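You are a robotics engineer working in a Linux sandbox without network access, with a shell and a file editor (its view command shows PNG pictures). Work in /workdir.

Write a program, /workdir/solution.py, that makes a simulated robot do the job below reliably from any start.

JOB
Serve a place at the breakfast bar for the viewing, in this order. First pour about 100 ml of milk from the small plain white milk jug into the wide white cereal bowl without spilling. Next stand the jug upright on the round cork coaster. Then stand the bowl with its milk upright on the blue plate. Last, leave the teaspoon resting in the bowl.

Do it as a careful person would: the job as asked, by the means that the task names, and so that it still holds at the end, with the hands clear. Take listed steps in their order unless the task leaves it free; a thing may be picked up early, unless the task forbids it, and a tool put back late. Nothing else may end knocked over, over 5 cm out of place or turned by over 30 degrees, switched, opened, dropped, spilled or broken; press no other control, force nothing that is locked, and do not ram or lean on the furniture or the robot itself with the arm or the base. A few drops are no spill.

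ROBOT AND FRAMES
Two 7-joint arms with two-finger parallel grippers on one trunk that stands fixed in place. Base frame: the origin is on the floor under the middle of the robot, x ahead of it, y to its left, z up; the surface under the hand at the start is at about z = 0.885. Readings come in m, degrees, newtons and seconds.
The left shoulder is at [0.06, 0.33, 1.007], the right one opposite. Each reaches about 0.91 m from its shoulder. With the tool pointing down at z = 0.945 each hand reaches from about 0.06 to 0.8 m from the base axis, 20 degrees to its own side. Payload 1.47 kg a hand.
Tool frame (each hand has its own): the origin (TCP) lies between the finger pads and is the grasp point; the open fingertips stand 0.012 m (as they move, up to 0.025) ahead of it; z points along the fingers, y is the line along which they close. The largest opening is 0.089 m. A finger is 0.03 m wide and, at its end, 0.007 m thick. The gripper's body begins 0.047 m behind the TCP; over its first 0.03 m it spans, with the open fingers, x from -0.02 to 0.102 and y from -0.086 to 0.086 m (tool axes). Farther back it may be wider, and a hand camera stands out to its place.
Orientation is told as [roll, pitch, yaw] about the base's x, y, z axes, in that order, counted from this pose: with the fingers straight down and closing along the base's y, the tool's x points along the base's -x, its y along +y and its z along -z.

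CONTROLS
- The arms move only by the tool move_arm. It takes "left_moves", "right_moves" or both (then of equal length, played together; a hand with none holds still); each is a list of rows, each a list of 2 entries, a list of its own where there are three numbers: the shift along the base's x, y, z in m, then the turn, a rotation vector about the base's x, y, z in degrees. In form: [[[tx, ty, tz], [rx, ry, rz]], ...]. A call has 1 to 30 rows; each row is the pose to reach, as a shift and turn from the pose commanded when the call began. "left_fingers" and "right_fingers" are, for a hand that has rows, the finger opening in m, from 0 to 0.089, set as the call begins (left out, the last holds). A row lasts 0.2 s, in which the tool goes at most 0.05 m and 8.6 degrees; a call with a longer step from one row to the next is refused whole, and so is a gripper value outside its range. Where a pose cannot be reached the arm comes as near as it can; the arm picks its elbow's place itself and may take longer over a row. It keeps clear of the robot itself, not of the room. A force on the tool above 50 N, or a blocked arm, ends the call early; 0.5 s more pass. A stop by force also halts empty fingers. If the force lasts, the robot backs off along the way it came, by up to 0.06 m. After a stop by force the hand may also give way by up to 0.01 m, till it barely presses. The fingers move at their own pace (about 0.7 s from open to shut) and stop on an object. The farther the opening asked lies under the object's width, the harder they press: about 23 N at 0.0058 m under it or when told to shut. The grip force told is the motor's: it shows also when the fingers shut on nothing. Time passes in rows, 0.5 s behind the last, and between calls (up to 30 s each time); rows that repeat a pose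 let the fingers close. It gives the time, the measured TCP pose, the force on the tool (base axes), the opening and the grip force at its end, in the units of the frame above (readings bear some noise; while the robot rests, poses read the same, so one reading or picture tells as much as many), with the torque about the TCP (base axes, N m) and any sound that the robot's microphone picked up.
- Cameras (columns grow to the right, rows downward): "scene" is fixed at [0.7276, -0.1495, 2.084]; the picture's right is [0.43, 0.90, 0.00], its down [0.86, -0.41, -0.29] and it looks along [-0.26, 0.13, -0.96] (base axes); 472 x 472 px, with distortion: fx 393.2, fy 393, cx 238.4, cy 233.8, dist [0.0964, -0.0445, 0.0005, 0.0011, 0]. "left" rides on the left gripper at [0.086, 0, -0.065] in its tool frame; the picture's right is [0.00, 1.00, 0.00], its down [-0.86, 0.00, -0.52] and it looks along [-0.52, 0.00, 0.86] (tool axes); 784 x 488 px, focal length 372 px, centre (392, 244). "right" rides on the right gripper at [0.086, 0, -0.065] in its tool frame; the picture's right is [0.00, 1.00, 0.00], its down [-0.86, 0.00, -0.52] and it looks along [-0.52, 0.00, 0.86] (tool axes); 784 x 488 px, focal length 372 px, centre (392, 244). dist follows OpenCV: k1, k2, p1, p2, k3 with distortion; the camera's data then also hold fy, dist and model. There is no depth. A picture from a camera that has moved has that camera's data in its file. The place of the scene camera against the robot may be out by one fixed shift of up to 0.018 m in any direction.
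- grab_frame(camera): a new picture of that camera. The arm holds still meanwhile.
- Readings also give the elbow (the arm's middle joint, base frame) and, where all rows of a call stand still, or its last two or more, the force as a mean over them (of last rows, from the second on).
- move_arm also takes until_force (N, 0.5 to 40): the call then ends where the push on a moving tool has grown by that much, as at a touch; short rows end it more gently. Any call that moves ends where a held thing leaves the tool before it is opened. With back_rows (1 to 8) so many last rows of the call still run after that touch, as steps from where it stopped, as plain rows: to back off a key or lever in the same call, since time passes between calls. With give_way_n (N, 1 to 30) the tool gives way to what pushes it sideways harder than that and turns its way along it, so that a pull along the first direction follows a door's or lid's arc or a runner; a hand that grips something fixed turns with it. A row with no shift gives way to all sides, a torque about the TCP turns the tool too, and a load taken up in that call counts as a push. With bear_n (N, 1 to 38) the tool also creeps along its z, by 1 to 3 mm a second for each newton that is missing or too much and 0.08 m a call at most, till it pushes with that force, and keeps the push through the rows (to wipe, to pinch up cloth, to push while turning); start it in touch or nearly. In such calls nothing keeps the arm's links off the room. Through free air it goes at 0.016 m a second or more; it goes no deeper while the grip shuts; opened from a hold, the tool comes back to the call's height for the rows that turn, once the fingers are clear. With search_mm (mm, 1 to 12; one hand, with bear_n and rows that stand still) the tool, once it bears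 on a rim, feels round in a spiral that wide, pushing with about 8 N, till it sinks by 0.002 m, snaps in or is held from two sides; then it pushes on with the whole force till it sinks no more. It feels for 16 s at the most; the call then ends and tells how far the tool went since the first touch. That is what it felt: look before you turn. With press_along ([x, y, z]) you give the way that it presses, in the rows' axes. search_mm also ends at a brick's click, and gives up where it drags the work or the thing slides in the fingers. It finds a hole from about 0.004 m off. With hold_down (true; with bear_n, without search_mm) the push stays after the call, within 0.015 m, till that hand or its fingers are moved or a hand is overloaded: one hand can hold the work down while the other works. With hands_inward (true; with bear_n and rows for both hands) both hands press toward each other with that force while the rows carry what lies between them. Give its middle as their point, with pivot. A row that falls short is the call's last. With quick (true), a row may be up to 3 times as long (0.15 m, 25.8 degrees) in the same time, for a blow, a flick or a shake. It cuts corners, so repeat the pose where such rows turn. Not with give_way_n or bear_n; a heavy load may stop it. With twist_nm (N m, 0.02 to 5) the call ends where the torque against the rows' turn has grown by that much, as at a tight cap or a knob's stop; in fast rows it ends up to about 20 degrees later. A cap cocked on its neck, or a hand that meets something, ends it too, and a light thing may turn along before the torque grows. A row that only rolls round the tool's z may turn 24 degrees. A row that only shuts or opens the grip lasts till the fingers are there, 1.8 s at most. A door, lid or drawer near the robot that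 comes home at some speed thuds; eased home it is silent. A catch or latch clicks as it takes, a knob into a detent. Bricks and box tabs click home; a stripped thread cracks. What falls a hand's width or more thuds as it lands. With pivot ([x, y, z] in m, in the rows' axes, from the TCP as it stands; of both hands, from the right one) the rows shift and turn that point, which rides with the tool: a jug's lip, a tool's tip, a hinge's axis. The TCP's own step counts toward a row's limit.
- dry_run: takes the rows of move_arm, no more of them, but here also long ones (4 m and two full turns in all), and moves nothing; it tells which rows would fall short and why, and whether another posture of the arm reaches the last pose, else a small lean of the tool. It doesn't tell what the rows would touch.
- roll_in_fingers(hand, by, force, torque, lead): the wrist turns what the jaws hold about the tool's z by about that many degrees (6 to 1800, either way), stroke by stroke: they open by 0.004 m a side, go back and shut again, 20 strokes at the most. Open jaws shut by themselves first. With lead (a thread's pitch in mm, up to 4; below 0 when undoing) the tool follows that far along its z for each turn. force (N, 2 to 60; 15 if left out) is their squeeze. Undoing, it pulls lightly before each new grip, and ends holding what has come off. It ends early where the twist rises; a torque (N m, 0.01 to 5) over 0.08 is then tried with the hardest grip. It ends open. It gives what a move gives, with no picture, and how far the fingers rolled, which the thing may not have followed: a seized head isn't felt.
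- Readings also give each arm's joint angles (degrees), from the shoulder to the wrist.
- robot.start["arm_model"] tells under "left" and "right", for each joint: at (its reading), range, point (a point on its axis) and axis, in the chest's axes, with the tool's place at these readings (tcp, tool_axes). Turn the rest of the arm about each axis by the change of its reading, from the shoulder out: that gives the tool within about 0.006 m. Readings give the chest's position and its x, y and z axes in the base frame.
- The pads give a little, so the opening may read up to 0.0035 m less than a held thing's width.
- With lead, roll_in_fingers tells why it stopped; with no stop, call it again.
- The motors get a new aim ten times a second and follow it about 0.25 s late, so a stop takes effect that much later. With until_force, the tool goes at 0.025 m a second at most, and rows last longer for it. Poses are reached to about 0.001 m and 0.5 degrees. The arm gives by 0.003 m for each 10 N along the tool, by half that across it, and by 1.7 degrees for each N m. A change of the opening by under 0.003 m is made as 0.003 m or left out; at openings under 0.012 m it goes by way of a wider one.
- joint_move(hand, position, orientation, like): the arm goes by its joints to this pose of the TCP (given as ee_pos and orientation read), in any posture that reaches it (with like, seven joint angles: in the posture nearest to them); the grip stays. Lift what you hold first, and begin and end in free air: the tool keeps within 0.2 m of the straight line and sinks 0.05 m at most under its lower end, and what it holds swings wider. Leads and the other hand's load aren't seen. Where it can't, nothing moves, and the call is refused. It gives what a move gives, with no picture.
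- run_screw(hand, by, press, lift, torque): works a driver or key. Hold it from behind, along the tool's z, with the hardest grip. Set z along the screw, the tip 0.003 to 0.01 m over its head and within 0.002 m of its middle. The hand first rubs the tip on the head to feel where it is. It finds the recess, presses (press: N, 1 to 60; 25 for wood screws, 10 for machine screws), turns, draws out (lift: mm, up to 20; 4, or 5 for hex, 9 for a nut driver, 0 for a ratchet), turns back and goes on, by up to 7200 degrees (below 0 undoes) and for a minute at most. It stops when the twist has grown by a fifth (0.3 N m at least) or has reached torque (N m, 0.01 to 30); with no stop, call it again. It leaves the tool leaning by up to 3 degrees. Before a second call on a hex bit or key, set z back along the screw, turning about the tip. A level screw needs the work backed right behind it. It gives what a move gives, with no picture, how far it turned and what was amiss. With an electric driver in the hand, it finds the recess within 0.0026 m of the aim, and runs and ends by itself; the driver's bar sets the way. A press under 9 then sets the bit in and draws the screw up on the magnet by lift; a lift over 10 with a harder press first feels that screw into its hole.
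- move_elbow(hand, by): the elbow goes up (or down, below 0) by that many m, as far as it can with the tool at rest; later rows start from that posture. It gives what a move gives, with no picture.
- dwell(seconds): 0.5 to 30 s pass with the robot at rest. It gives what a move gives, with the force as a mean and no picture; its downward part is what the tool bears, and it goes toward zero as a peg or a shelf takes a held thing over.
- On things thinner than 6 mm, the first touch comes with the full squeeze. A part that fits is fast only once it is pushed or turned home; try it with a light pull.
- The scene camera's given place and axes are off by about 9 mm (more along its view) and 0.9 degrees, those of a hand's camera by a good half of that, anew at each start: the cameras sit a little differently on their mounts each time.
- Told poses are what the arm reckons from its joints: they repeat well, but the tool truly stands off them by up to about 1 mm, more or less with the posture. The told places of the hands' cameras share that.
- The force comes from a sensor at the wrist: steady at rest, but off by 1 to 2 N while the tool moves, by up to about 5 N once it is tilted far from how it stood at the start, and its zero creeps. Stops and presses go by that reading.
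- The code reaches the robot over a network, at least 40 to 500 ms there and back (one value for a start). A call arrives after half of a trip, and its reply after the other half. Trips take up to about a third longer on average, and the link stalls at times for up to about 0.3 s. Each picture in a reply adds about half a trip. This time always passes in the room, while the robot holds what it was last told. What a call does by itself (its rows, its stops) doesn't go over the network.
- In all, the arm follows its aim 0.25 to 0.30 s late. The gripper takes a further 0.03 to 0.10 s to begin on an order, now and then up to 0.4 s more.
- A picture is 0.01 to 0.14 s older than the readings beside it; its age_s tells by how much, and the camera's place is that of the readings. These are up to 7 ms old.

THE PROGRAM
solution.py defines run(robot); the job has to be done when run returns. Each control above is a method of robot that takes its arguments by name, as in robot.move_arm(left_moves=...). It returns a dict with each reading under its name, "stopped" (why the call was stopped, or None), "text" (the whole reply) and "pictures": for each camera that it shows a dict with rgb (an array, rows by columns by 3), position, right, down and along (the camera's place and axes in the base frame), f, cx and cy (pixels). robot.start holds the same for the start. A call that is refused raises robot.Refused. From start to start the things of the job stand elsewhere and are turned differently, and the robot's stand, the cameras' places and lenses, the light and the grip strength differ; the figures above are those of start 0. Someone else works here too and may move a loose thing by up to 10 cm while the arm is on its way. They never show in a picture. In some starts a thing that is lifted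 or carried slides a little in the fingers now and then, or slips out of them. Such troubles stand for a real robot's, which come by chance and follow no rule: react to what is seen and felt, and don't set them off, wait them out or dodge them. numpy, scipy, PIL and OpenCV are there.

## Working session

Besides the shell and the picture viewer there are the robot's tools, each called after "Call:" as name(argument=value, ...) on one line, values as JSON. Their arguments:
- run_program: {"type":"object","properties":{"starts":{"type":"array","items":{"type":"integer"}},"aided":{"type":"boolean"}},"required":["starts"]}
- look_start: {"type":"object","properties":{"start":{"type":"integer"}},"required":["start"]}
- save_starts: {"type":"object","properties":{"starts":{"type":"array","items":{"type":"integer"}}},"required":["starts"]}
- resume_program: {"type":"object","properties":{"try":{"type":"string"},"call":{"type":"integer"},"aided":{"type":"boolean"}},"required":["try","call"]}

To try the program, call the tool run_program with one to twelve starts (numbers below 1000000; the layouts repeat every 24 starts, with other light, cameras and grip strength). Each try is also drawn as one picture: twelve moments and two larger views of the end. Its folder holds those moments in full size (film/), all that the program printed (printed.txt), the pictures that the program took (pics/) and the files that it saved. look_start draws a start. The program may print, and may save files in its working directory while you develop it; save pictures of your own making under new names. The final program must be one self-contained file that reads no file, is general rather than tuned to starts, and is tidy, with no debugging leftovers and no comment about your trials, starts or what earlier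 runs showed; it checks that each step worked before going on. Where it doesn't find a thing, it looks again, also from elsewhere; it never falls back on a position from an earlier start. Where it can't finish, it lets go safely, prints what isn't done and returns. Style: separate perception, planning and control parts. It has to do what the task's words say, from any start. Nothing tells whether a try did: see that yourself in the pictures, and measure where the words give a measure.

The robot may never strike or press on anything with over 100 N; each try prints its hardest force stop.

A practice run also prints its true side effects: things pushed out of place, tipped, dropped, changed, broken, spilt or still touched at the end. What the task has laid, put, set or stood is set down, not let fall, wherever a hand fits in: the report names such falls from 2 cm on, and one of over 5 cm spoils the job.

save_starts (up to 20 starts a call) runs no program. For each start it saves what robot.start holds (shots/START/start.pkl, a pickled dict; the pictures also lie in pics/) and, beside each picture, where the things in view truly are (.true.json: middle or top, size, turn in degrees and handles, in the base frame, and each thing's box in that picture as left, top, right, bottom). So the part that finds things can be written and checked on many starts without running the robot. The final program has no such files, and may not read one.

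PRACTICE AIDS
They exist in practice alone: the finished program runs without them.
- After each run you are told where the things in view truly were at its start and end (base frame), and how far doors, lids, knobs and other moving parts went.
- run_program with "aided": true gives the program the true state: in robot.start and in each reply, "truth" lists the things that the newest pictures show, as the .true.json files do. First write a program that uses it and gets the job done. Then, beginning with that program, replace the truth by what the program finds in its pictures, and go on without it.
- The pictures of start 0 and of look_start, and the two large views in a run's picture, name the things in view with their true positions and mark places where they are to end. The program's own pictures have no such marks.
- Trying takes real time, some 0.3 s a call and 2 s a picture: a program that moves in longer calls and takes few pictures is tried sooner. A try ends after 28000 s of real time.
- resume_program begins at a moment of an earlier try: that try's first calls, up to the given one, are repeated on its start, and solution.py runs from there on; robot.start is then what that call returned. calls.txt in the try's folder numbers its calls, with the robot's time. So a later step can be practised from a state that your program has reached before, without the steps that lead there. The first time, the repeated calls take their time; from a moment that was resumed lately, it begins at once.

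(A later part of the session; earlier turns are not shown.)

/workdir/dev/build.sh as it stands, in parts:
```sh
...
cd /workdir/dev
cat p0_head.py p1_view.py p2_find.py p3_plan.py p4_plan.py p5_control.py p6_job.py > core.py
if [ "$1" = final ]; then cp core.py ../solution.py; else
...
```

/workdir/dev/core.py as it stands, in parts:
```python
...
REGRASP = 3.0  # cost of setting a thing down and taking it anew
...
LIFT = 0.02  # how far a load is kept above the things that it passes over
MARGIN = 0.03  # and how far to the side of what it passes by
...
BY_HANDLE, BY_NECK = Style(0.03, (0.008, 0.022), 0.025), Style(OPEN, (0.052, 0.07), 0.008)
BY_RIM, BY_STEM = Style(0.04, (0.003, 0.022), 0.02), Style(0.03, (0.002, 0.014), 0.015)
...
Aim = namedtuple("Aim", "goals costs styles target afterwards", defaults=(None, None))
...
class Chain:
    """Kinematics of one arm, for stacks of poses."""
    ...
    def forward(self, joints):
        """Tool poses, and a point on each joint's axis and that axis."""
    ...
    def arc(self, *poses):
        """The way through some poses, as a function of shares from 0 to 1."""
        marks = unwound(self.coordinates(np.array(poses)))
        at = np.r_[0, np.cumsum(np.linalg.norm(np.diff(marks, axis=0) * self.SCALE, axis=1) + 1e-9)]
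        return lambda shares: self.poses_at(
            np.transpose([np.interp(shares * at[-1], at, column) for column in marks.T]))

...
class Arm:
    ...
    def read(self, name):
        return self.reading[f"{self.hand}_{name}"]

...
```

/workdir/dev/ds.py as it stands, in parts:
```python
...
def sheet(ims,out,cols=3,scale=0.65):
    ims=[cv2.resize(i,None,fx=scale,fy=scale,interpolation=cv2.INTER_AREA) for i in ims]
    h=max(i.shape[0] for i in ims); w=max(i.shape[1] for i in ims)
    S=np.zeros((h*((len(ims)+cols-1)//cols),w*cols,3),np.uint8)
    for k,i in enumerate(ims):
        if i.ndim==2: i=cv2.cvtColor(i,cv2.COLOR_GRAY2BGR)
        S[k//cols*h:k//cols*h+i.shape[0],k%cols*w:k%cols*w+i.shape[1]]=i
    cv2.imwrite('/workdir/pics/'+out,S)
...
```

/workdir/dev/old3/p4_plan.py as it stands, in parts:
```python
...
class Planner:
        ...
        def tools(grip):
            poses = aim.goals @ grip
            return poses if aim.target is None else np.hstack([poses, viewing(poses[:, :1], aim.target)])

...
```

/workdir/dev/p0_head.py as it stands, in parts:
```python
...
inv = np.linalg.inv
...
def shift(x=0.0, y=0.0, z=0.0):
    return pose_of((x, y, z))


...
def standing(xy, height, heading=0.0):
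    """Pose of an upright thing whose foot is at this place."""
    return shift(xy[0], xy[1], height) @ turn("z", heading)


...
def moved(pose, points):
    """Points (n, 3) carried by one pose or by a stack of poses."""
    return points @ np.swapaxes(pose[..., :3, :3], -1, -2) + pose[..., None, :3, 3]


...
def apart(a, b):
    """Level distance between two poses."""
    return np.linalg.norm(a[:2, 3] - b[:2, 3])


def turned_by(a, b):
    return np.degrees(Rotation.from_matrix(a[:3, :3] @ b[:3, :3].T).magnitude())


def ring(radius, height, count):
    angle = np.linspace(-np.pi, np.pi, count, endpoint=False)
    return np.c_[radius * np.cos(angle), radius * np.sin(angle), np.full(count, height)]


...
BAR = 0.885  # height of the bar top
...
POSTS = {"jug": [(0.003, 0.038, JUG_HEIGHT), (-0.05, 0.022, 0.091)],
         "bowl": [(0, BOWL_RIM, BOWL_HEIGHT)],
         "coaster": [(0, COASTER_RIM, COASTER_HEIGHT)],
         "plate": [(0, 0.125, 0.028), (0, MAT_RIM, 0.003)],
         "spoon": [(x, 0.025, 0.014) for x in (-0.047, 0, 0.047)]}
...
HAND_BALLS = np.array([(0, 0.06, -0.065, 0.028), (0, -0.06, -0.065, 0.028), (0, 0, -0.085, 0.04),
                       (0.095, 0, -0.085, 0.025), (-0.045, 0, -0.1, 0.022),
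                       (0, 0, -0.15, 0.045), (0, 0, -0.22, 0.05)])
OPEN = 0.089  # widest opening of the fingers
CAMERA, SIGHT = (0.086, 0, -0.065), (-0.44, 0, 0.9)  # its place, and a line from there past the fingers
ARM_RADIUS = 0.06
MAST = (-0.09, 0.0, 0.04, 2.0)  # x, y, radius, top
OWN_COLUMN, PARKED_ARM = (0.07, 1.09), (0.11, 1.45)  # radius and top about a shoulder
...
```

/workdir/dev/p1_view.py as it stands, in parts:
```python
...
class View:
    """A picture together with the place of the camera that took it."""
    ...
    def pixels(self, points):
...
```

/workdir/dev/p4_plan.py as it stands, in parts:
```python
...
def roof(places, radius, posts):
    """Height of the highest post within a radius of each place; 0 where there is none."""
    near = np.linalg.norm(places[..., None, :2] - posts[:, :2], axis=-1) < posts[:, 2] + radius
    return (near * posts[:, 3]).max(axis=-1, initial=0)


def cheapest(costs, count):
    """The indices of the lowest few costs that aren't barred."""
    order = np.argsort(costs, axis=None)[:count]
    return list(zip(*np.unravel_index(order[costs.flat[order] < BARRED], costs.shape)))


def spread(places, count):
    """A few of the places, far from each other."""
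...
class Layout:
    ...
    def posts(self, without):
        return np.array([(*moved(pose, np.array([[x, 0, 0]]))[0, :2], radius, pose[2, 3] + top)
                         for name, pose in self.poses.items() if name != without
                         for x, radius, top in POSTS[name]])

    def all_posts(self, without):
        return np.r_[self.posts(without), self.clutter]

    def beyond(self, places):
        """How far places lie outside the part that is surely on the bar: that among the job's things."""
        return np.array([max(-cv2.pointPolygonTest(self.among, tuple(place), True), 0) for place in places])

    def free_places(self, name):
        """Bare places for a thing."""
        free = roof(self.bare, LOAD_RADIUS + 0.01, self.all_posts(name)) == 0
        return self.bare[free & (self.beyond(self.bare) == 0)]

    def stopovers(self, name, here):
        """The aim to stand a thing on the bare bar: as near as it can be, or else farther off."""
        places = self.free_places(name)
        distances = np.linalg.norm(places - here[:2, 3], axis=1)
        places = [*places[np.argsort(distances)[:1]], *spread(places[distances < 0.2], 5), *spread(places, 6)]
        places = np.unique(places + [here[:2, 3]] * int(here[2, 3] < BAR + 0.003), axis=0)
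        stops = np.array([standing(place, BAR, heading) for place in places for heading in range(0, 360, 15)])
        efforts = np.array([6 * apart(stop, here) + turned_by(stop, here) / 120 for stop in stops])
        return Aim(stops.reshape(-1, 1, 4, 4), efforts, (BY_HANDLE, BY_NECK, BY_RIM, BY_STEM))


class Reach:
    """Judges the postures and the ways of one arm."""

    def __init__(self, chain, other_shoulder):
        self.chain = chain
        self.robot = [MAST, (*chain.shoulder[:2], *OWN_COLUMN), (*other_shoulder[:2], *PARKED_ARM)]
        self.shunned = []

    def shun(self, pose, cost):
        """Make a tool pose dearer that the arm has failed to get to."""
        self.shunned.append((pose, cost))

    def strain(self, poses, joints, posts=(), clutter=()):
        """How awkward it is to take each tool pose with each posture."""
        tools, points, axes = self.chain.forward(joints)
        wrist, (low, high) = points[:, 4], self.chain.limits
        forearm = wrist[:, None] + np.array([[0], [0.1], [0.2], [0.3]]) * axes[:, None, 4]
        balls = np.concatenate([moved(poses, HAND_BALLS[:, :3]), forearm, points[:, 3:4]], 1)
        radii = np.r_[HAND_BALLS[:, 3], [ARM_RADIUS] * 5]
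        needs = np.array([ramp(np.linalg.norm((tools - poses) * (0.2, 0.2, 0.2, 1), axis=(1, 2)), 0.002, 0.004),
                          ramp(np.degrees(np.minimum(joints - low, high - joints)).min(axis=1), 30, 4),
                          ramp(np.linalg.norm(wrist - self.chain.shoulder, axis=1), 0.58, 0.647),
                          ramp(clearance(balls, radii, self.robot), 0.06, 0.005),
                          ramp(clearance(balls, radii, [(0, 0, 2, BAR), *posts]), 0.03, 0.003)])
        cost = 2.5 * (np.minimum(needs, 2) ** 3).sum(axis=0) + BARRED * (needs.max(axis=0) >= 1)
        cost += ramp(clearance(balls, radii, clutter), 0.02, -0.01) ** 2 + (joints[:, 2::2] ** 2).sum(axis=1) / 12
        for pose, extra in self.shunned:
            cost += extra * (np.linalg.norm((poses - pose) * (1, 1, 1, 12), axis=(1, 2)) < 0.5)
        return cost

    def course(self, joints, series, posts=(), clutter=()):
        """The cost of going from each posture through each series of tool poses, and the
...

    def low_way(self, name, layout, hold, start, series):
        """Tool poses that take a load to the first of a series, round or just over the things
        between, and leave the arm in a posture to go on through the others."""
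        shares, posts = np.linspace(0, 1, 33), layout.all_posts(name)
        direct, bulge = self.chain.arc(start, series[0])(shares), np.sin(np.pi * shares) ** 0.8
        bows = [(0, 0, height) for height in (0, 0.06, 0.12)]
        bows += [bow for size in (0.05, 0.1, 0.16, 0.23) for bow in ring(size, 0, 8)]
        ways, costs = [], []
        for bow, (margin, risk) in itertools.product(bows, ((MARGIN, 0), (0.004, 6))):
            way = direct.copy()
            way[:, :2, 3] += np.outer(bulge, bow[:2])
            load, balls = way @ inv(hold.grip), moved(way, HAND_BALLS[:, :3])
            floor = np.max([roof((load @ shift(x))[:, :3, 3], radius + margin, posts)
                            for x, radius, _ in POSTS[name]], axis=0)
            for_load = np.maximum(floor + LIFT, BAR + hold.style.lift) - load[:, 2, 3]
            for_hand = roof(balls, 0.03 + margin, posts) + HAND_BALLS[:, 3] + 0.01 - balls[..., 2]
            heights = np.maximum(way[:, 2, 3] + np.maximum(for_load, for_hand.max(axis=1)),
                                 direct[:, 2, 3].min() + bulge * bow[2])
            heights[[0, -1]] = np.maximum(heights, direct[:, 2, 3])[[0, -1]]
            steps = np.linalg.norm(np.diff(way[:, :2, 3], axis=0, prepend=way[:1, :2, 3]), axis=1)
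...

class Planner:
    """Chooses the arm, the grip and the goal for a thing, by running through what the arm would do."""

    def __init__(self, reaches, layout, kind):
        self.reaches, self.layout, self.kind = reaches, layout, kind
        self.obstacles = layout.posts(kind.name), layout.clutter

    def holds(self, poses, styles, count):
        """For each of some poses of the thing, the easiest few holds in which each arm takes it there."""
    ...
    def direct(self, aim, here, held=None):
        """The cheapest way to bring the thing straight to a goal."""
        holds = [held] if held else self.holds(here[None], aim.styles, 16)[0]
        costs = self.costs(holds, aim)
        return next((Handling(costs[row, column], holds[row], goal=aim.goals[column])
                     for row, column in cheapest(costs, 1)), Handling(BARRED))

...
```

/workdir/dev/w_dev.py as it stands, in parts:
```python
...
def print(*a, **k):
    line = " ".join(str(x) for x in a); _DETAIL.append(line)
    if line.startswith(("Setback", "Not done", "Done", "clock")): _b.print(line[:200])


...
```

```bash
cd /workdir/dev; export OMP_NUM_THREADS=1 OPENBLAS_NUM_THREADS=1; cat > t_block.py <<'E'
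from ds import *
import pickle
st=pickle.load(open('/workdir/shots/6/start.pkl','rb'))
ch=Chain(st,'left')
log=pickle.load(open('/workdir/runs/029_start6/log.pkl','rb'))
for e in log:
    if e['kind']=='move' and 84<=e['call']<=93:
        J=np.radians([e['b']]); tool,pts,axes=ch.forward(J)
        print(e['call'],e['b'],e['force'],'tool',tool[0,:3,3],e['p1'][:3,3]); print(pts[0]); print(axes[0,4])
pl=[e for e in log if e['kind']=='plan']
print({k:v[:3,3] for k,v in pl[3]['poses'].items()})
print(json.dumps(json.load(open('/workdir/shots/6/pics/000_scene.true.json')))[:3000])
E
python3 t_block.py; sed -n 80,95p ../runs/029_start6/calls.txt
```

```text
86 [-11.0, 85.8, 84.9, 66.7, -5.2, 56.9, -79.3] [-0.7, -5.0, -3.6] tool [ 0.5935 -0.1575  0.9715] [ 0.5932 -0.1576  0.9719]
[[ 0.0601  0.3298  1.007 ]
 [ 0.0601  0.3298  1.007 ]
 [ 0.3469  0.3855  1.0284]
 [ 0.3573  0.3343  1.0237]
 [ 0.6153  0.0963  1.0137]
 [ 0.6153  0.0963  1.0137]
 [ 0.6492 -0.0214  0.9999]]
[-0.5676  0.8216  0.0525]
88 [-10.8, 85.8, 84.9, 66.2, -5.1, 57.8, -79.3] [-0.5, -4.7, -4.0] tool [ 0.5921 -0.157   0.9718] [ 0.5928 -0.1564  0.9717]
[[ 0.0601  0.3298  1.007 ]
 [ 0.0601  0.3298  1.007 ]
 [ 0.3471  0.3845  1.0284]
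 [ 0.3573  0.3333  1.0237]
 [ 0.6165  0.0966  1.014 ]
 [ 0.6165  0.0966  1.014 ]
 [ 0.6492 -0.0214  1.0001]]
[-0.5719  0.8187  0.0516]
89 [-10.7, 87.2, 83.9, 66.3, -5.3, 57.0, -81.6] [-0.4, -5.0, -3.3] tool [ 0.5933 -0.1574  0.9509] [ 0.5932 -0.1571  0.9506]
[[ 0.0601  0.3298  1.007 ]
 [ 0.0601  0.3298  1.007 ]
 [ 0.3477  0.3841  1.0212]
 [ 0.3576  0.3329  1.0156]
 [ 0.6159  0.0958  0.9959]
 [ 0.6159  0.0958  0.9959]
 [ 0.6495 -0.0216  0.9796]]
[-0.5681  0.8193  0.0776]
92 [-48.4, 80.1, 87.5, 107.3, -3.0, 37.4, -77.1] [0.4, -4.9, -2.8] tool [0.5875 0.0105 0.9947] [0.5877 0.0111 0.9944]
[[0.0601 0.3298 1.007 ]
 [0.0601 0.3298 1.007 ]
 [0.2518 0.5456 1.0573]
 [0.2912 0.5112 1.055 ]
 [0.5361 0.2603 1.0352]
 [0.5361 0.2603 1.0352]
 [0.6019 0.1567 1.0241]]
[-0.5235  0.8471  0.0921]
93 [-14.5, 85.1, 81.5, 55.7, -2.7, 42.4, -77.0] [1.3, -4.4, -2.7] tool [ 0.772  -0.0439  0.9717] [ 0.7726 -0.0428  0.9719]
[[0.0601 0.3298 1.007 ]
 [0.0601 0.3298 1.007 ]
 [0.3427 0.4029 1.0319]
 [0.3564 0.3528 1.0242]
 [0.6664 0.1885 1.0109]
 [0.6664 0.1885 1.0109]
 [0.7536 0.1021 1.    ]]
[-0.7582  0.6479  0.0736]
{'jug': array([0.8419, 0.0801, 0.8864]), 'bowl': array([ 0.404 , -0.2472,  0.8865]), 'coaster': array([ 0.8787, -0.0412,  0.885 ]), 'plate': array([0.4963, 0.1178, 0.885 ]), 'spoon': array([0.5306, 0.58  , 0.885 ])}
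{"time_s": 0.0, "things": [{"name": "milk jug", "centre": [0.911, 0.14, 0.935], "size": [0.115, 0.075, 0.1], "yaw": 41.0, "tilt": 0, "foot_top_z": [0.885, 0.985], "handles": [[0.951, 0.174, 0.949]], "box": [80, 257, 113, 284]}, {"name": "cereal bowl", "centre": [0.404, -0.247, 0.919], "size": [0.15, 0.148, 0.068], "yaw": -65.0, "tilt": 0, "foot_top_z": [0.885, 0.953], "box": [201, 148, 237, 182]}, {"name": "coaster", "centre": [0.882, -0.043, 0.888], "size": [0.1, 0.1, 0.006], "yaw": -86.0, "tilt": 0, "foot_top_z": [0.885, 0.891], "box": [97, 217, 122, 241]}, {"name": "side plate", "centre": [0.5, 0.115, 0.903], "size": [0.19, 0.19, 0.02], "yaw": -90.0, "tilt": 0, "foot_top_z": [0.893, 0.913], "box": [182, 231, 229, 277]}, {"name": "teaspoon", "centre": [0.528, 0.582, 0.892], "size": [0.14, 0.029, 0.014], "yaw": -20.0, "tilt": 0, "foot_top_z": [0.885, 0.899], "handles": [[0.51, 0.588, 0.892]], "box": [191, 377, 230, 391]}, {"name": "dinner plate", "centre": [0.5, 0.115, 0.899], "size": [0.25, 0.25, 0.022], "yaw": -90.0, "tilt": 0, "foot_top_z": [0.888, 0.91], "box": [174, 224, 237, 285]}, {"name": "round place mat", "centre": [0.5, 0.115, 0.886], "size": [0.34, 0.34, 0.003], "yaw": -90.0, "tilt": 0, "foot_top_z": [0.885, 0.888], "box": [163, 215, 249, 298]}]}
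80 174.6 s move_arm
81 175.8 s dwell
82 176.5 s dry_run
83 179.8 s move_arm
84 179.9 s grab_frame
85 184.1 s dry_run
86 188.6 s move_arm
87 188.7 s grab_frame
88 190.3 s move_arm
89 192.5 s move_arm
90 193.8 s dwell
91 199.7 s dry_run
92 203.8 s move_arm
93 208.0 s move_arm
94 208.2 s grab_frame
95 209.7 s move_arm
```

```bash
cd /workdir; ls runs/029_start6/film; python3 -c "
from PIL import Image
import glob
for f in sorted(glob.glob('runs/029_start6/film/*')): print(f, Image.open(f).size)"; grep -l "forearm\|blocked" runs/*/detail.txt runs/*/printed.txt 2>/dev/null
```

```text
00_0s.png
01_22s.png
02_63s.png
03_88s.png
04_108s.png
05_132s.png
06_159s.png
07_189s.png
08_223s.png
09_280s.png
10_332s.png
11_378s.png
runs/029_start6/film/00_0s.png (640, 400)
runs/029_start6/film/01_22s.png (640, 400)
runs/029_start6/film/02_63s.png (640, 400)
runs/029_start6/film/03_88s.png (640, 400)
runs/029_start6/film/04_108s.png (640, 400)
runs/029_start6/film/05_132s.png (640, 400)
runs/029_start6/film/06_159s.png (640, 400)
runs/029_start6/film/07_189s.png (640, 400)
runs/029_start6/film/08_223s.png (640, 400)
runs/029_start6/film/09_280s.png (640, 400)
runs/029_start6/film/10_332s.png (640, 400)
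runs/029_start6/film/11_378s.png (640, 400)
runs/028_start6/detail.txt
runs/029_start6/detail.txt
runs/028_start6/printed.txt
runs/029_start6/printed.txt
```

```bash
cd /workdir; python3 -c "
from PIL import Image
a=[Image.open('runs/029_start6/film/'+f).resize((960,600),Image.LANCZOS) for f in ('07_189s.png','08_223s.png')]
S=Image.new('RGB',(960,1200)); S.paste(a[0],(0,0)); S.paste(a[1],(0,600)); S.save('pics/blk.png')"; grep -n -B4 -A1 "forearm\|blocked" runs/028_start6/detail.txt | cut -c1-240
```

```text
81-   [128] pic25 coaster:  (0.8783,-0.0445,0.885) h0 s0.99 d3 err [-3.7 -1.5  0. ] 0
82-   [128] way 0.30/0.26 foot mm [100  58  25  25  25  26  26  26  26  26  26  26]
83-   [131] pic26 in hand s0.83 turn [-1.  0.  0.] tilt 0 true 1
84-   pic26 held jug tilt 1/0 off [ 0.  3. -3.] gap 0.0144
85:   STOPPED stopped in row 3 (right hand): the arm was blocked (forearm on something outside); the commanded pose is now the measured one
86:Setback: stopped in row 3 (right hand): the arm was blocked (forearm on something outside); the commanded pose is now the measured one
87-[134] t=296 PLAN jug right pitch 12 skew -86 goal (0.8783,-0.0445,0.891) h120
--
91-   [137] pic27 coaster:  (0.8776,-0.0449,0.885) h0 s0.99 d1 err [-4.4 -1.9  0. ] 0
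92-   [137] way 0.32/0.29 foot mm [104  60  26  26  26  26  26  26  26  26  26  26]
93-   [140] pic28 in hand s0.84 turn [ 6.  1. -0.] tilt 6 true 4
94-   pic28 held jug tilt 4/6 off [ 6.  7. -7.] gap 0.014
95:   STOPPED stopped in row 3 (right hand): the arm was blocked; the commanded pose is now the measured one
96:Setback: stopped in row 3 (right hand): the arm was blocked; the commanded pose is now the measured one
97-[142] t=312 PLAN jug right pitch 7 skew -86 goal (0.8776,-0.0449,0.891) h120
98-   [142] way 0.38/0.35 foot mm [ 29  29  29  29  29  29  39  40  55  79  99 109]
99:   STOPPED stopped in row 5 (right hand): the arm was blocked; the commanded pose is now the measured one
100:Setback: stopped in row 5 (right hand): the arm was blocked; the commanded pose is now the measured one
101-[145] t=316 PLAN jug right pitch 7 skew -86 goal (0.8776,-0.0449,0.891) h120
102-   [145] way 0.37/0.34 foot mm [ 31  31  31  31  31  31  40  41  59  81 100 109]
103:   STOPPED stopped in row 14 (right hand): the arm was blocked; the commanded pose is now the measured one
104:Setback: stopped in row 14 (right hand): the arm was blocked; the commanded pose is now the measured one
105-[148] t=321 PLAN jug right pitch 7 skew -86 goal (0.8776,-0.0449,0.891) h120
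106-   [148] way 0.20/0.17 foot mm [ 38  38  38  38  38  43  43  50  66  82  98 109]
107:   STOPPED stopped in row 5 (right hand): the arm was blocked; the commanded pose is now the measured one
108:Setback: stopped in row 5 (right hand): the arm was blocked; the commanded pose is now the measured one
109:   STOPPED stopped in row 4 (right hand): the arm was blocked; the commanded pose is now the measured one
110:Setback: stopped in row 4 (right hand): the arm was blocked; the commanded pose is now the measured one
111:   STOPPED stopped in row 4 (right hand): the arm was blocked (forearm on something outside); the commanded pose is now the measured one
112:Setback: stopped in row 4 (right hand): the arm was blocked (forearm on something outside); the commanded pose is now the measured one
113:   STOPPED stopped in row 5 (right hand): the arm was blocked (forearm on something outside); the commanded pose is now the measured one
114:Setback: stopped in row 5 (right hand): the arm was blocked (forearm on something outside); the commanded pose is now the measured one
115-   [156] way 0.64/0.60 foot mm [46 30 20 20 23 29 48 48 48 48 33 20]
116:   STOPPED stopped in row 4 (right hand): the arm was blocked (forearm on something outside); the commanded pose is now the measured one
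117:Setback: stopped in row 4 (right hand): the arm was blocked (forearm on something outside); the commanded pose is now the measured one
118-   [159] way 0.64/0.60 foot mm [48 32 20 20 23 29 48 48 48 48 33 20]
119:   STOPPED stopped in row 4 (right hand): the arm was blocked (forearm on something outside); the commanded pose is now the measured one
120:Setback: stopped in row 4 (right hand): the arm was blocked (forearm on something outside); the commanded pose is now the measured one
121-   [162] way 0.61/0.56 foot mm [51 38 20 20 23 30 48 48 48 48 33 20]
122:   STOPPED stopped in row 3 (right hand): the arm was blocked (forearm on something outside); the commanded pose is now the measured one
123:Setback: stopped in row 3 (right hand): the arm was blocked (forearm on something outside); the commanded pose is now the measured one
124-Not done: take the hands clear
```

View /workdir/pics/blk.png

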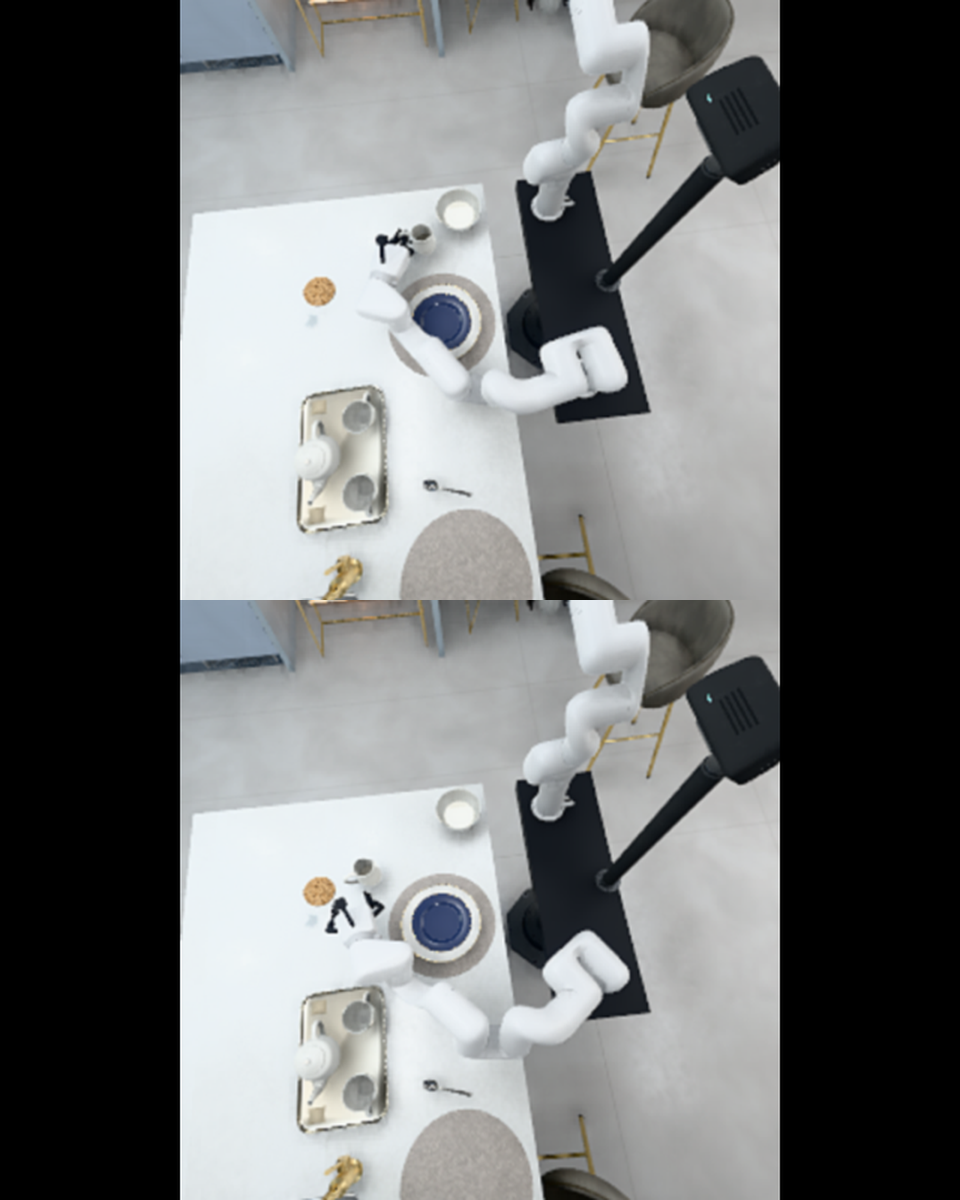

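```bash
cd /workdir/dev; export OMP_NUM_THREADS=1 OPENBLAS_NUM_THREADS=1; cat > t_arm.py <<'E'
from ds import *
import pickle
ims=[]
def overlay(im,v,ch,J,k):
    tool,pts,axes=ch.forward(np.radians([J])); pts,axes=pts[0],axes[0]
    def P(p): return tuple(np.round((v.pixels(p)+0.5)*k).astype(int))
    for j,col in ((1,(255,0,255)),(3,(0,0,255)),(5,(0,160,0))):
        cv2.line(im,P(pts[j]-0.1*axes[j]),P(pts[j]+0.1*axes[j]),col,1)
        for d in (-0.1,-0.05,0,0.05,0.1): cv2.circle(im,P(pts[j]+d*axes[j]),4 if d>0 else 2,col,-1)
    cv2.line(im,P(pts[4]),P(pts[4]+0.34*axes[4]),(255,0,0),1)
    for d in (0.1,0.2,0.3): cv2.circle(im,P(pts[4]+d*axes[4]),2,(255,0,0),-1)
    cv2.line(im,P(pts[6]),P(tool[0,:3,3]),(255,0,0),1)
for s in (0,6):
    st=pickle.load(open(f'/workdir/shots/{s}/start.pkl','rb'))
    v=View(st['pictures']['scene']); k=2.6
    im=cv2.resize(cv2.cvtColor(st['pictures']['scene']['rgb'],cv2.COLOR_RGB2BGR),None,fx=k,fy=k,interpolation=cv2.INTER_CUBIC)
    im=(255*(im/255.)**2.2).astype(np.uint8)
    for h in ('left','right'): overlay(im,v,Chain(st,h),st[h+'_joint angles'],k)
    ims.append(im[100:1000,350:1100])
sheet(ims,'arm.png',2,1)
E
python3 t_arm.py
```

```text
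(no output)
```

View /workdir/pics/arm.png

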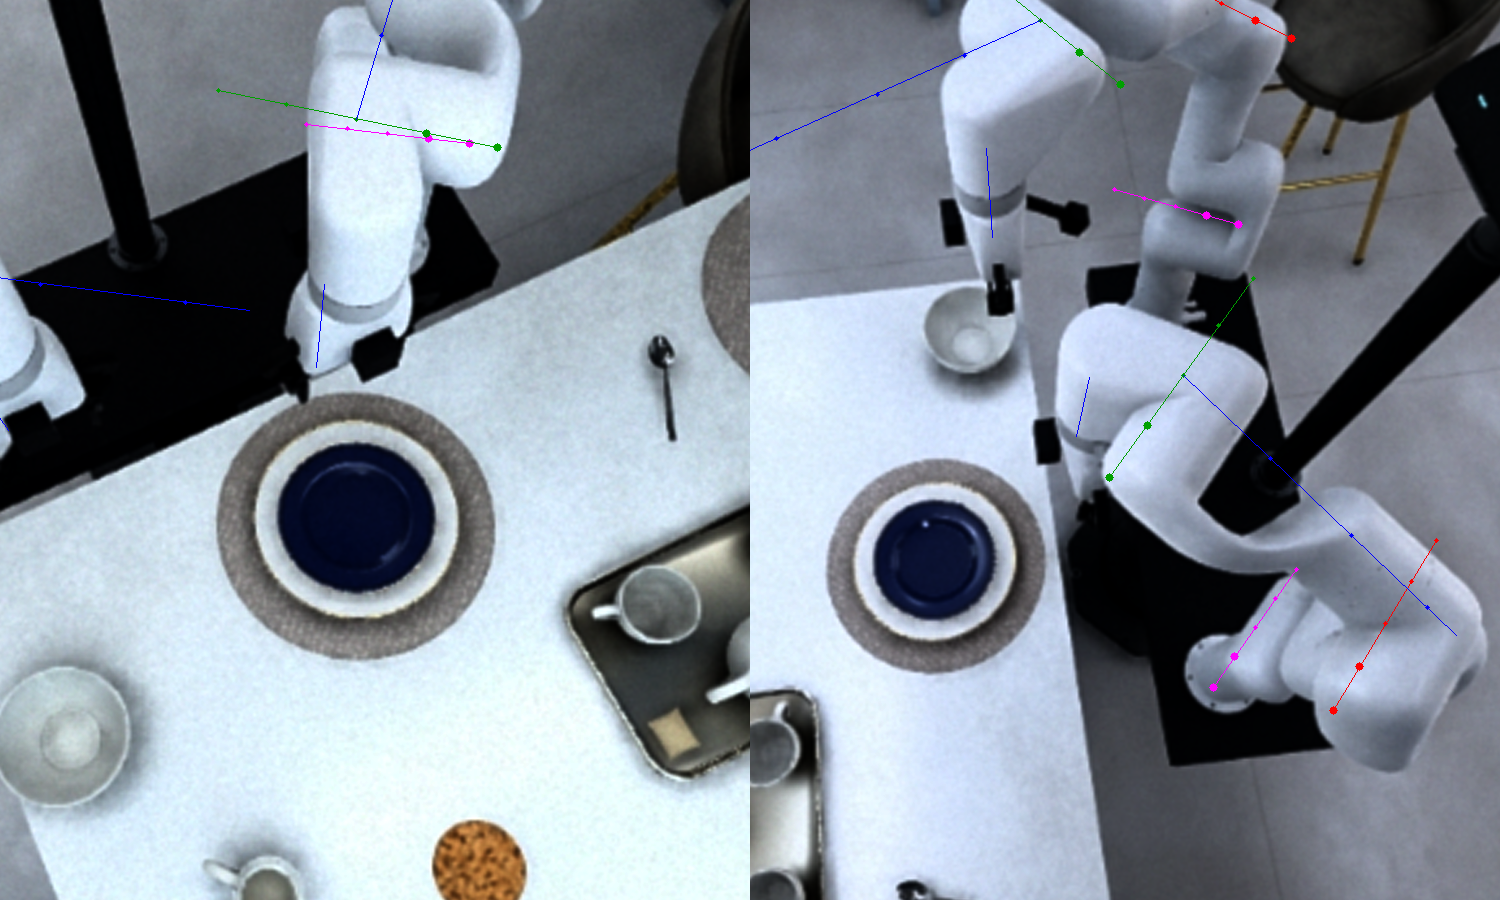

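```bash
cd /workdir/dev; mkdir -p old4; cp p*.py w_dev.py old4/; python3 - <<'E'
import re
def sub(f,a,b):
    s=open(f).read(); assert s.count(a)==1,(f,a,s.count(a)); open(f,'w').write(s.replace(a,b))
sub('p0_head.py','''(0, 0, -0.15, 0.045), (0, 0, -0.22, 0.05)])''','''(0, 0, -0.15, 0.045), (0, 0, -0.235, 0.05)])''')
sub('p0_head.py','''ARM_RADIUS = 0.06
''','''# The arm as balls, each with its way from the wrist along the axes of the fifth and the sixth
# joint, or from the elbow along that of the fourth, and with its radius.
FOREARM_BALLS = np.array([(0, 0, 0.05), (0, 0.062, 0.044), (0.1, 0.06, 0.035), (0.2, 0, 0.05), (0.3, 0, 0.055)])
ELBOW_BALLS = np.array([(0, 0.06), (0.075, 0.05)])
''')
sub('p4_plan.py','''        forearm = wrist[:, None] + np.array([[0], [0.1], [0.2], [0.3]]) * axes[:, None, 4]
        balls = np.concatenate([moved(poses, HAND_BALLS[:, :3]), forearm, points[:, 3:4]], 1)
        radii = np.r_[HAND_BALLS[:, 3], [ARM_RADIUS] * 5]
''','''        balls = np.concatenate([moved(poses, HAND_BALLS[:, :3]),
                                points[:, 4:5] + FOREARM_BALLS[:, :2] @ axes[:, 4:6],
                                points[:, 3:4] + ELBOW_BALLS[:, :1] @ axes[:, 3:4]], 1)
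        radii = np.r_[HAND_BALLS[:, -1], FOREARM_BALLS[:, -1], ELBOW_BALLS[:, -1]]
''')
s=open('p4_plan.py').read()
a=s.index('    def low_way('); b=s.index('class Planner:')
s=s[:a]+'''    def low_way(self, name, layout, hold, start, series):
        """Tool poses that take a load to the first of a series and leave the arm in a
        posture to go on through the others; and the strain of all that."""
        ways, costs = zip(*layout.ways(name, hold, self.chain.arc(start, series[0])(np.linspace(0, 1, 33))))
        obstacles = layout.posts(name), layout.clutter
        strains, postures = self.course(hold.joints, np.array(ways)[:, 2::2], *obstacles)
        strains += self.course(postures[:, -1], np.array([series] * len(ways)), *obstacles)[0]
        best = (strains + costs).argmin()
        return [*ways[best], series[0]], strains[best]


'''+s[b:]
a=s.index('    def stopovers('); b=s.index('class Reach:')
s=s[:a]+'''    def stopovers(self, name, here):
        """The aim to stand a thing on the bare bar: where it stood, near where it is, or farther off."""
        places, last = self.free_places(name), self.poses[name]
        distances = np.linalg.norm(places - here[:2, 3], axis=1)
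        places = [*places[np.argsort(distances)[:1]], *spread(places[distances < 0.2], 5), *spread(places, 6)]
        places = np.unique(places + [last[:2, 3]] * int(last[2, 3] < BAR + 0.003), axis=0)
        stops = np.array([standing(place, BAR, heading) for place in places for heading in range(0, 360, 15)])
        efforts = np.array([6 * apart(stop, here) + turned_by(stop, here) / 120 for stop in stops])
        efforts += REGRASP * (floor_under(name, stops, self.all_posts(name), 0.0) > BAR + 0.005)
        return Aim(stops.reshape(-1, 1, 4, 4), efforts, (BY_HANDLE, BY_NECK, BY_RIM, BY_STEM))

    def ways(self, name, hold, direct):
        """Ways for the tool that take a load round or just over the things in a direct way, with their costs.

        The map makes other things larger than they are, so in need a way may cut through their outskirts.
        """
        bulge = np.sin(np.linspace(0, np.pi, len(direct))).clip(0) ** 0.8
        bows = [(0, 0, height) for height in (0, 0.06, 0.12)]
        bows += [bow for size in (0.05, 0.1, 0.16, 0.23) for bow in ring(size, 0, 8)]
        for bow in bows:
            way = direct.copy()
            way[:, :2, 3] += np.outer(bulge, bow[:2])
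            steps = np.linalg.norm(np.diff(way[:, :2, 3], axis=0, prepend=way[:1, :2, 3]), axis=1)
            along, outside = np.cumsum(steps), self.beyond((way @ inv(hold.grip))[:, :2, 3])
            wide, close, bold = (least_heights(name, hold, way, posts, margin) for posts, margin in (
                (self.all_posts(name), MARGIN), (self.all_posts(name), 0.004), (self.posts(name), MARGIN)))
            for least, risk in ((wide, 0), (close, 6), (bold, 12)):
                heights = np.maximum(least, direct[:, 2, 3].min() + bulge * bow[2])
                heights[[0, -1]] = np.maximum(heights, direct[:, 2, 3])[[0, -1]]
                way[:, 2, 3] = (heights - np.abs(along[:, None] - along)).max(axis=1)
                drop, cutting = (way @ inv(hold.grip))[:, 2, 3] - BAR, way[:, 2, 3] < close - 0.001
                yield way.copy(), risk + steps @ (1 + (drop / LIFT) ** 2 + 10 * outside + 200 * cutting)


'''+s[b:]
s=s.replace('''def cheapest(costs, count):''','''def floor_under(name, poses, posts, margin):
    """Height of the highest post under or beside a thing at each of some poses."""
    return np.max([roof((poses @ shift(x))[:, :3, 3], radius + margin, posts)
                   for x, radius, _ in POSTS[name]], axis=0)


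def least_heights(name, hold, tools, posts, margin):
    """How high each tool pose has to be for the hand and its load to pass over the posts."""
    loads, balls = tools @ inv(hold.grip), moved(tools, HAND_BALLS[:, :3])
    floor = np.maximum(floor_under(name, loads, posts, margin) + LIFT, BAR + hold.style.lift)
    for_hand = roof(balls, 0.03 + margin, posts) + HAND_BALLS[:, 3] + 0.01 - balls[..., 2]
    return tools[:, 2, 3] + np.maximum(floor - loads[:, 2, 3], for_hand.max(axis=1))


def cheapest(costs, count):''')
open('p4_plan.py','w').write(s)
E
cat t_plan.py; cat t_needs.py | head -40
```

```text
from ds import *
from t_hand import truth
from multiprocessing import Pool
Kind=namedtuple('Kind','name grips')
K={'jug':Kind('jug',jug_grips()),'bowl':Kind('bowl',bowl_grips()),'spoon':Kind('spoon',spoon_grips())}
SLID=os.environ.get('SLID'); JIT=int(os.environ.get('JIT',0))
def true_layout(s):
    T=truth(s); j=T['milk jug']
    P={'jug':standing(j['centre'],BAR,j['yaw']+180)@shift(.0175),'bowl':standing(T['cereal bowl']['centre'],BAR),'coaster':standing(T['coaster']['centre'],BAR),'plate':standing(T['side plate']['centre'],BAR),'spoon':standing(T['teaspoon']['centre'],BAR,T['teaspoon']['yaw'])}
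    if JIT:
        rng=np.random.default_rng(JIT*100+s); n=['jug','jug','bowl','coaster','spoon'][rng.integers(5)]; a=rng.uniform(0,7); P[n]=shift(.08*np.cos(a),.08*np.sin(a))@P[n]@turn('z',rng.uniform(-30,30))
    F=standing(T['side plate']['centre'],0,T['side plate']['yaw']+90)
    cl=[(*moved(F,np.array([[.31+x,.34+y,0]]))[0,:2],.028,BAR+min(.14,.06+1.5*min(.12-abs(x),.18-abs(y)))) for x in np.linspace(-.11,.11,6) for y in np.linspace(-.17,.17,9)]
    return Layout(P,np.array(cl),box(np.arange(.2,1,.02),np.arange(-.6,.8,.02),[0])[:,:2])
def desc(p):
    if p.hold is None: return 'NONE'
    g=p.hold.grip; z=g[:3,2]
    return f"{p.hold.hand[0]}(p{-np.degrees(np.arcsin(z[2])):.0f},{bearing(z):.0f})c{p.cost:.1f}"+(f"stop({p.stopover[0,3]:.2f},{p.stopover[1,3]:.2f},{heading_of(p.stopover):.0f})" if p.stopover is not None else "")
def chain_of(R,L,name,aimf,held=None,at=None,ways=None):
    o=''
    for _ in range(4):
        aim=aimf(L); here=at if held else L.poses[name]; p=Planner(R,L,K[name]).handling(aim,here,held); o+=desc(p)
        if p.hold is None and held:
            so=L.stopovers(name,here); p=Planner(R,L,K[name]).direct(so,here,held)
            if p.hold: p=p._replace(stopover=p.goal[0]); o+='>'+desc(p)
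        if p.hold is None: return o,None,None
        h=p.hold; r=R[h.hand]; a=at if held else shift(z=h.style.lift)@here
        b=shift(z=h.style.lift)@p.stopover if p.stopover is not None else p.goal[0] if aim.target is None else viewing(p.goal[0]@h.grip,aim.target)@inv(h.grip)
        rest=p.goal@h.grip if p.stopover is None else (p.stopover@h.grip)[None]
        w=np.array(r.low_way(name,L,h,a@h.grip,np.r_[(b@h.grip)[None],rest])); F=(w@inv(h.grip))[:,:3,3]
        st,J=r.course(h.joints,np.r_[w,rest][None],L.posts(name),L.clutter)
        d=np.linalg.norm(np.diff(F,axis=0),axis=1); o+=f"[{d.sum():.2f} s{st[0]:.1f}] "; ways.append(F)
        if p.stopover is None:
            if not aim.afterwards: L.poses[name]=p.goal[-1]
            h=h._replace(joints=J[0,len(w)-1],cost=0.0)
            if SLID and aim.afterwards:
                t=b@h.grip; pin=shift(*h.grip[:3,3]); z=h.grip[:3,2]
                g=pitched(pin@turn('y',-18)@turn('x',np.sign(z[1])*np.degrees(np.arcsin(-z[2])))@inv(pin)@h.grip,LEAST_PITCH); h=h._replace(grip=g); b=t@inv(g)
            return o,h,b
        L.poses[name]=p.stopover; held=None
    return o+'LOOP',None,None
def one(s):
    d=pickle.load(open(f'../shots/{s}/start.pkl','rb')); C={h:Chain(d,h) for h in('left','right')}
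    R={'left':Reach(C['left'],C['right'].shoulder),'right':Reach(C['right'],C['left'].shoulder)}; L=true_layout(s); t0=time.time(); W=[]
    im=np.full((260,330,3),255,np.uint8); px=lambda p:(int(190-p[1]*250),int(280-p[0]*250))
    for x,y,r,t in L.all_posts(None): cv2.circle(im,px((x,y)),int(r*250),(120,120,120),1)
    cv2.putText(im,str(s),(2,14),0,.5,(0,0,0),1)
    pl=place_for_bowl(R,L,K['jug']); pre=''
    if pl is not None: pre=f'BOWL({pl[0,3]:.2f},{pl[1,3]:.2f}) '; L.poses['bowl']=pl; cv2.circle(im,px(pl[:2,3]),18,(255,0,0),1)
    a,h,at=chain_of(R,L,'jug',aim_to_pour,ways=W)
    if SLID and h: a+='|P '+desc(Planner(R,L,K['jug']).direct(aim_to_pour(L)._replace(afterwards=None),at,h))
    b=chain_of(R,L,'jug',aim_at_coaster,h,at,W)[0]; c=chain_of(R,L,'bowl',aim_at_plate,ways=W)[0]; e=chain_of(R,L,'spoon',aim_into_bowl,ways=W)[0]
    for F in W:
        for p,q in zip(F,F[1:]): z=q[2]-BAR; cv2.line(im,px(p),px(q),(0,160,0) if z<.035 else (0,170,255) if z<.06 else (0,0,255),2)
    print(s,pre+a,'|CO',b,'|B',c,'|S',e,f'{time.time()-t0:.0f}s',flush=True); return im
if __name__=='__main__':
    with Pool(2) as p: sheet(p.map(one,[int(x) for x in sys.argv[2:]] or range(24),1),sys.argv[1],5,1.0)
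from t_plan import *
def setup(s):
    d=pickle.load(open(f'../shots/{s}/start.pkl','rb')); C={h:Chain(d,h) for h in('left','right')}
    return {'left':Reach(C['left'],C['right'].shoulder),'right':Reach(C['right'],C['left'].shoulder)}, true_layout(s)
def needs(r,poses,joints,posts,clutter):
    tools, points, axes = r.chain.forward(joints)
    wrist, (low, high) = points[:, 4], r.chain.limits
    forearm = wrist[:, None] + np.array([[0], [0.1], [0.2], [0.3]]) * axes[:, None, 4]
    balls = np.concatenate([moved(poses, HAND_BALLS[:, :3]), forearm, points[:, 3:4]], 1)
    radii = np.r_[HAND_BALLS[:, 3], [ARM_RADIUS] * 5]
    return np.array([np.linalg.norm((tools - poses) * (0.2, 0.2, 0.2, 1), axis=(1, 2)),np.degrees(np.minimum(joints - low, high - joints)).min(axis=1),np.linalg.norm(wrist - r.chain.shoulder, axis=1),clearance(balls, radii, r.robot),clearance(balls, radii, [(0, 0, 2, BAR)]),clearance(balls, radii,posts),clearance(balls, radii,clutter)]).T
D=lambda j:np.degrees(j).round().astype(int)
def trace(r,J,poses,L,name='jug'):
    J=J[None]
    for p in poses:
        J=r.chain.reached(J,p[None]); n=needs(r,p[None],J,L.posts(name),L.clutter)[0]
        print(p[:3,3].round(2),f"tw{r.chain.coordinates(p[None])[0,3]:.0f}",D(J[0]),f"m{n[0]:.4f} l{n[1]:.0f} w{n[2]:.2f} r{n[3]:.2f} b{n[4]:.3f} p{n[5]:.3f} c{n[6]:.3f}")
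```

```bash
cd /workdir/dev; export OMP_NUM_THREADS=1 OPENBLAS_NUM_THREADS=1; sed -i 's/w=np.array(r.low_way(name,L,h,a@h.grip,np.r_\[(b@h.grip)\[None\],rest\]));/w=np.array(r.low_way(name,L,h,a@h.grip,np.r_[(b@h.grip)[None],rest])[0]);/' t_plan.py; timeout 560 python3 t_plan.py plan5.png 2>&1 | sort -n | cut -c1-250
```

```text
0 l(p24,-90)c3.4[0.26 s2.0]  |CO l(p24,-90)c0.4[0.38 s0.5]  |B r(p70,-60)c0.2[0.45 s0.2]  |S l(p90,180)c0.6[0.48 s0.5]  5s
1 r(p24,90)c6.1[0.66 s1.7]  |CO r(p24,90)c1.9[0.15 s1.8]  |B r(p70,-40)c0.3[0.45 s0.2]  |S l(p90,180)c1.5[0.50 s1.2]  2s
2 r(p24,90)c4.7[0.68 s2.0]  |CO r(p24,90)c1.3[0.26 s1.3]  |B r(p70,80)c0.2[0.39 s0.2]  |S l(p90,180)c0.9[0.44 s0.7]  3s
3 l(p18,90)c5.6[0.58 s1.8]  |CO l(p18,90)c2.8[0.25 s2.8]  |B r(p70,-60)c0.2[0.31 s0.1]  |S l(p90,180)c1.1[0.56 s1.0]  5s
4 r(p43,160)c11.2stop(0.74,-0.16,-120)[0.20 s2.0] l(p24,90)c3.7[0.69 s1.7]  |CO l(p24,90)c1.2[0.39 s1.4]  |B l(p70,-120)c0.3[0.39 s0.2]  |S l(p75,180)c2.0[0.37 s1.7]  12s
5 l(p18,90)c3.7[0.64 s2.0]  |CO l(p18,90)c1.4[0.34 s1.4]  |B r(p70,-60)c0.2[0.31 s0.2]  |S l(p90,180)c0.9[0.43 s0.7]  3s
6 l(p33,140)c11.5stop(0.78,0.06,-120)[0.16 s0.5] l(p18,90)c4.0[0.61 s1.3]  |CO l(p18,90)c1.9[0.44 s1.7]  |B l(p70,-100)c0.3[0.40 s0.2]  |S l(p90,180)c1.2[0.50 s0.7]  10s
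7 BOWL(0.64,-0.18) l(p18,-90)c4.5[0.41 s103.0]  |CO NONE |B r(p70,-40)c0.3[0.43 s0.3]  |S l(p75,0)c1.3[0.38 s0.4]  4s
8 l(p18,90)c2.7[0.64 s1.6]  |CO l(p18,90)c0.8[0.30 s0.8]  |B r(p70,-40)c0.2[0.33 s0.2]  |S l(p90,180)c1.6[0.50 s0.9]  3s
9 l(p43,0)c10.6stop(0.78,0.00,0)[0.14 s0.2] r(p24,90)c6.4[0.81 s1.8]  |CO r(p24,90)c2.8[0.52 s3.2]  |B r(p70,-80)c0.3[0.44 s0.2]  |S l(p90,180)c0.5[0.40 s0.5]  13s
10 r(p18,-90)c10.7stop(0.82,-0.14,90)[0.10 s0.7] r(p24,-90)c6.0[0.43 s2.0]  |CO r(p24,-90)c3.0[0.44 s2.9]  |B r(p70,-80)c0.3[0.43 s0.2]  |S l(p90,180)c0.7[0.30 s0.5]  10s
11 r(p43,-160)c12.1stop(0.78,-0.22,120)[0.02 s0.7] r(p12,-90)c6.4[0.94 s2.6]  |CO r(p12,-90)c1.3[0.38 s1.5]  |B r(p70,-100)c0.3[0.36 s0.2]  |S l(p90,180)c1.0[0.56 s0.8]  14s
12 BOWL(0.76,-0.30) r(p43,0)c10.5stop(0.60,-0.26,120)[0.21 s0.7] r(p18,-90)c4.4[0.15 s1.7]  |CO r(p18,-90)c1.7[0.19 s1.6]  |B r(p70,-40)c0.2[0.49 s0.3]  |S l(p75,0)c1.3[0.35 s0.4]  20s
13 l(p43,0)c7.2stop(0.78,0.04,-45)[0.00 s0.3] l(p18,90)c3.1[0.62 s1.7]  |CO l(p18,90)c1.1[0.34 s1.1]  |B r(p70,-40)c0.2[0.36 s0.2]  |S l(p90,180)c0.5[0.41 s0.5]  16s
14 l(p43,0)c8.7stop(0.85,0.07,-15)[0.03 s0.4] r(p24,90)c4.7[0.87 s2.1]  |CO r(p24,90)c1.1[0.35 s1.1]  |B r(p70,40)c0.2[0.51 s0.2]  |S l(p90,180)c0.8[0.54 s0.7]  10s
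15 l(p24,90)c5.8[0.50 s2.4]  |CO l(p24,90)c2.7[0.44 s1.3]  |B l(p70,-0)c0.3[0.45 s0.3]  |S l(p90,180)c1.1[0.43 s0.8]  3s
16 l(p43,180)c9.3stop(0.68,0.00,-135)[0.16 s0.9] l(p24,90)c3.5[0.51 s1.6]  |CO l(p24,90)c1.2[0.39 s1.2]  |B l(p70,-120)c0.3[0.37 s0.2]  |S l(p75,0)c1.3[0.33 s0.4]  10s
17 l(p18,90)c3.5[0.72 s2.1]  |CO l(p18,90)c1.1[0.59 s1.5]  |B l(p70,-120)c0.2[0.29 s0.2]  |S l(p90,180)c0.7[0.27 s0.6]  3s
18 l(p33,-20)c8.5stop(0.82,-0.04,15)[0.15 s0.8] l(p24,-90)c2.6[0.33 s0.9]  |CO l(p24,-90)c0.6[0.28 s0.6]  |B r(p70,60)c0.2[0.44 s0.2]  |S l(p90,180)c1.3[0.59 s1.1]  11s
19 r(p33,-20)c10.6stop(0.84,-0.14,75)[0.01 s0.3] r(p12,-90)c5.5[0.54 s1.8]  |CO r(p12,-90)c2.2[0.32 s2.2]  |B r(p70,-120)c0.3[0.46 s0.3]  |S l(p90,180)c1.2[0.54 s1.0]  9s
20 l(p18,90)c11.7[0.62 s3.3]  |CO l(p18,90)c3.5[0.20 s3.4]  |B r(p70,-60)c0.2[0.40 s0.2]  |S l(p90,180)c0.7[0.43 s0.5]  12s
21 l(p33,20)c11.3stop(0.54,-0.26,-15)[0.40 s1.0] r(p24,90)c2.9[0.46 s1.2]  |CO r(p24,90)c0.7[0.37 s0.8]  |B r(p70,-120)c0.3[0.46 s0.2]  |S l(p90,180)c0.7[0.52 s0.6]  14s
22 l(p24,90)c14.2[0.58 s1.3]  |CO l(p24,90)c9.4stop(0.81,-0.04,-90)[0.58 s0.4] r(p18,90)c2.5[0.31 s1.1]  |B r(p70,-80)c0.2[0.44 s0.2]  |S l(p90,180)c1.1[0.38 s0.6]  26s
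23 r(p33,-140)c12.9stop(0.42,-0.16,15)[0.45 s1.0] r(p18,90)c2.0[0.07 s0.9]  |CO r(p18,90)c0.6[0.55 s0.7]  |B l(p70,-120)c0.3[0.44 s0.2]  |S l(p70,-136)c2.7[0.40 s1.3]  11s
```

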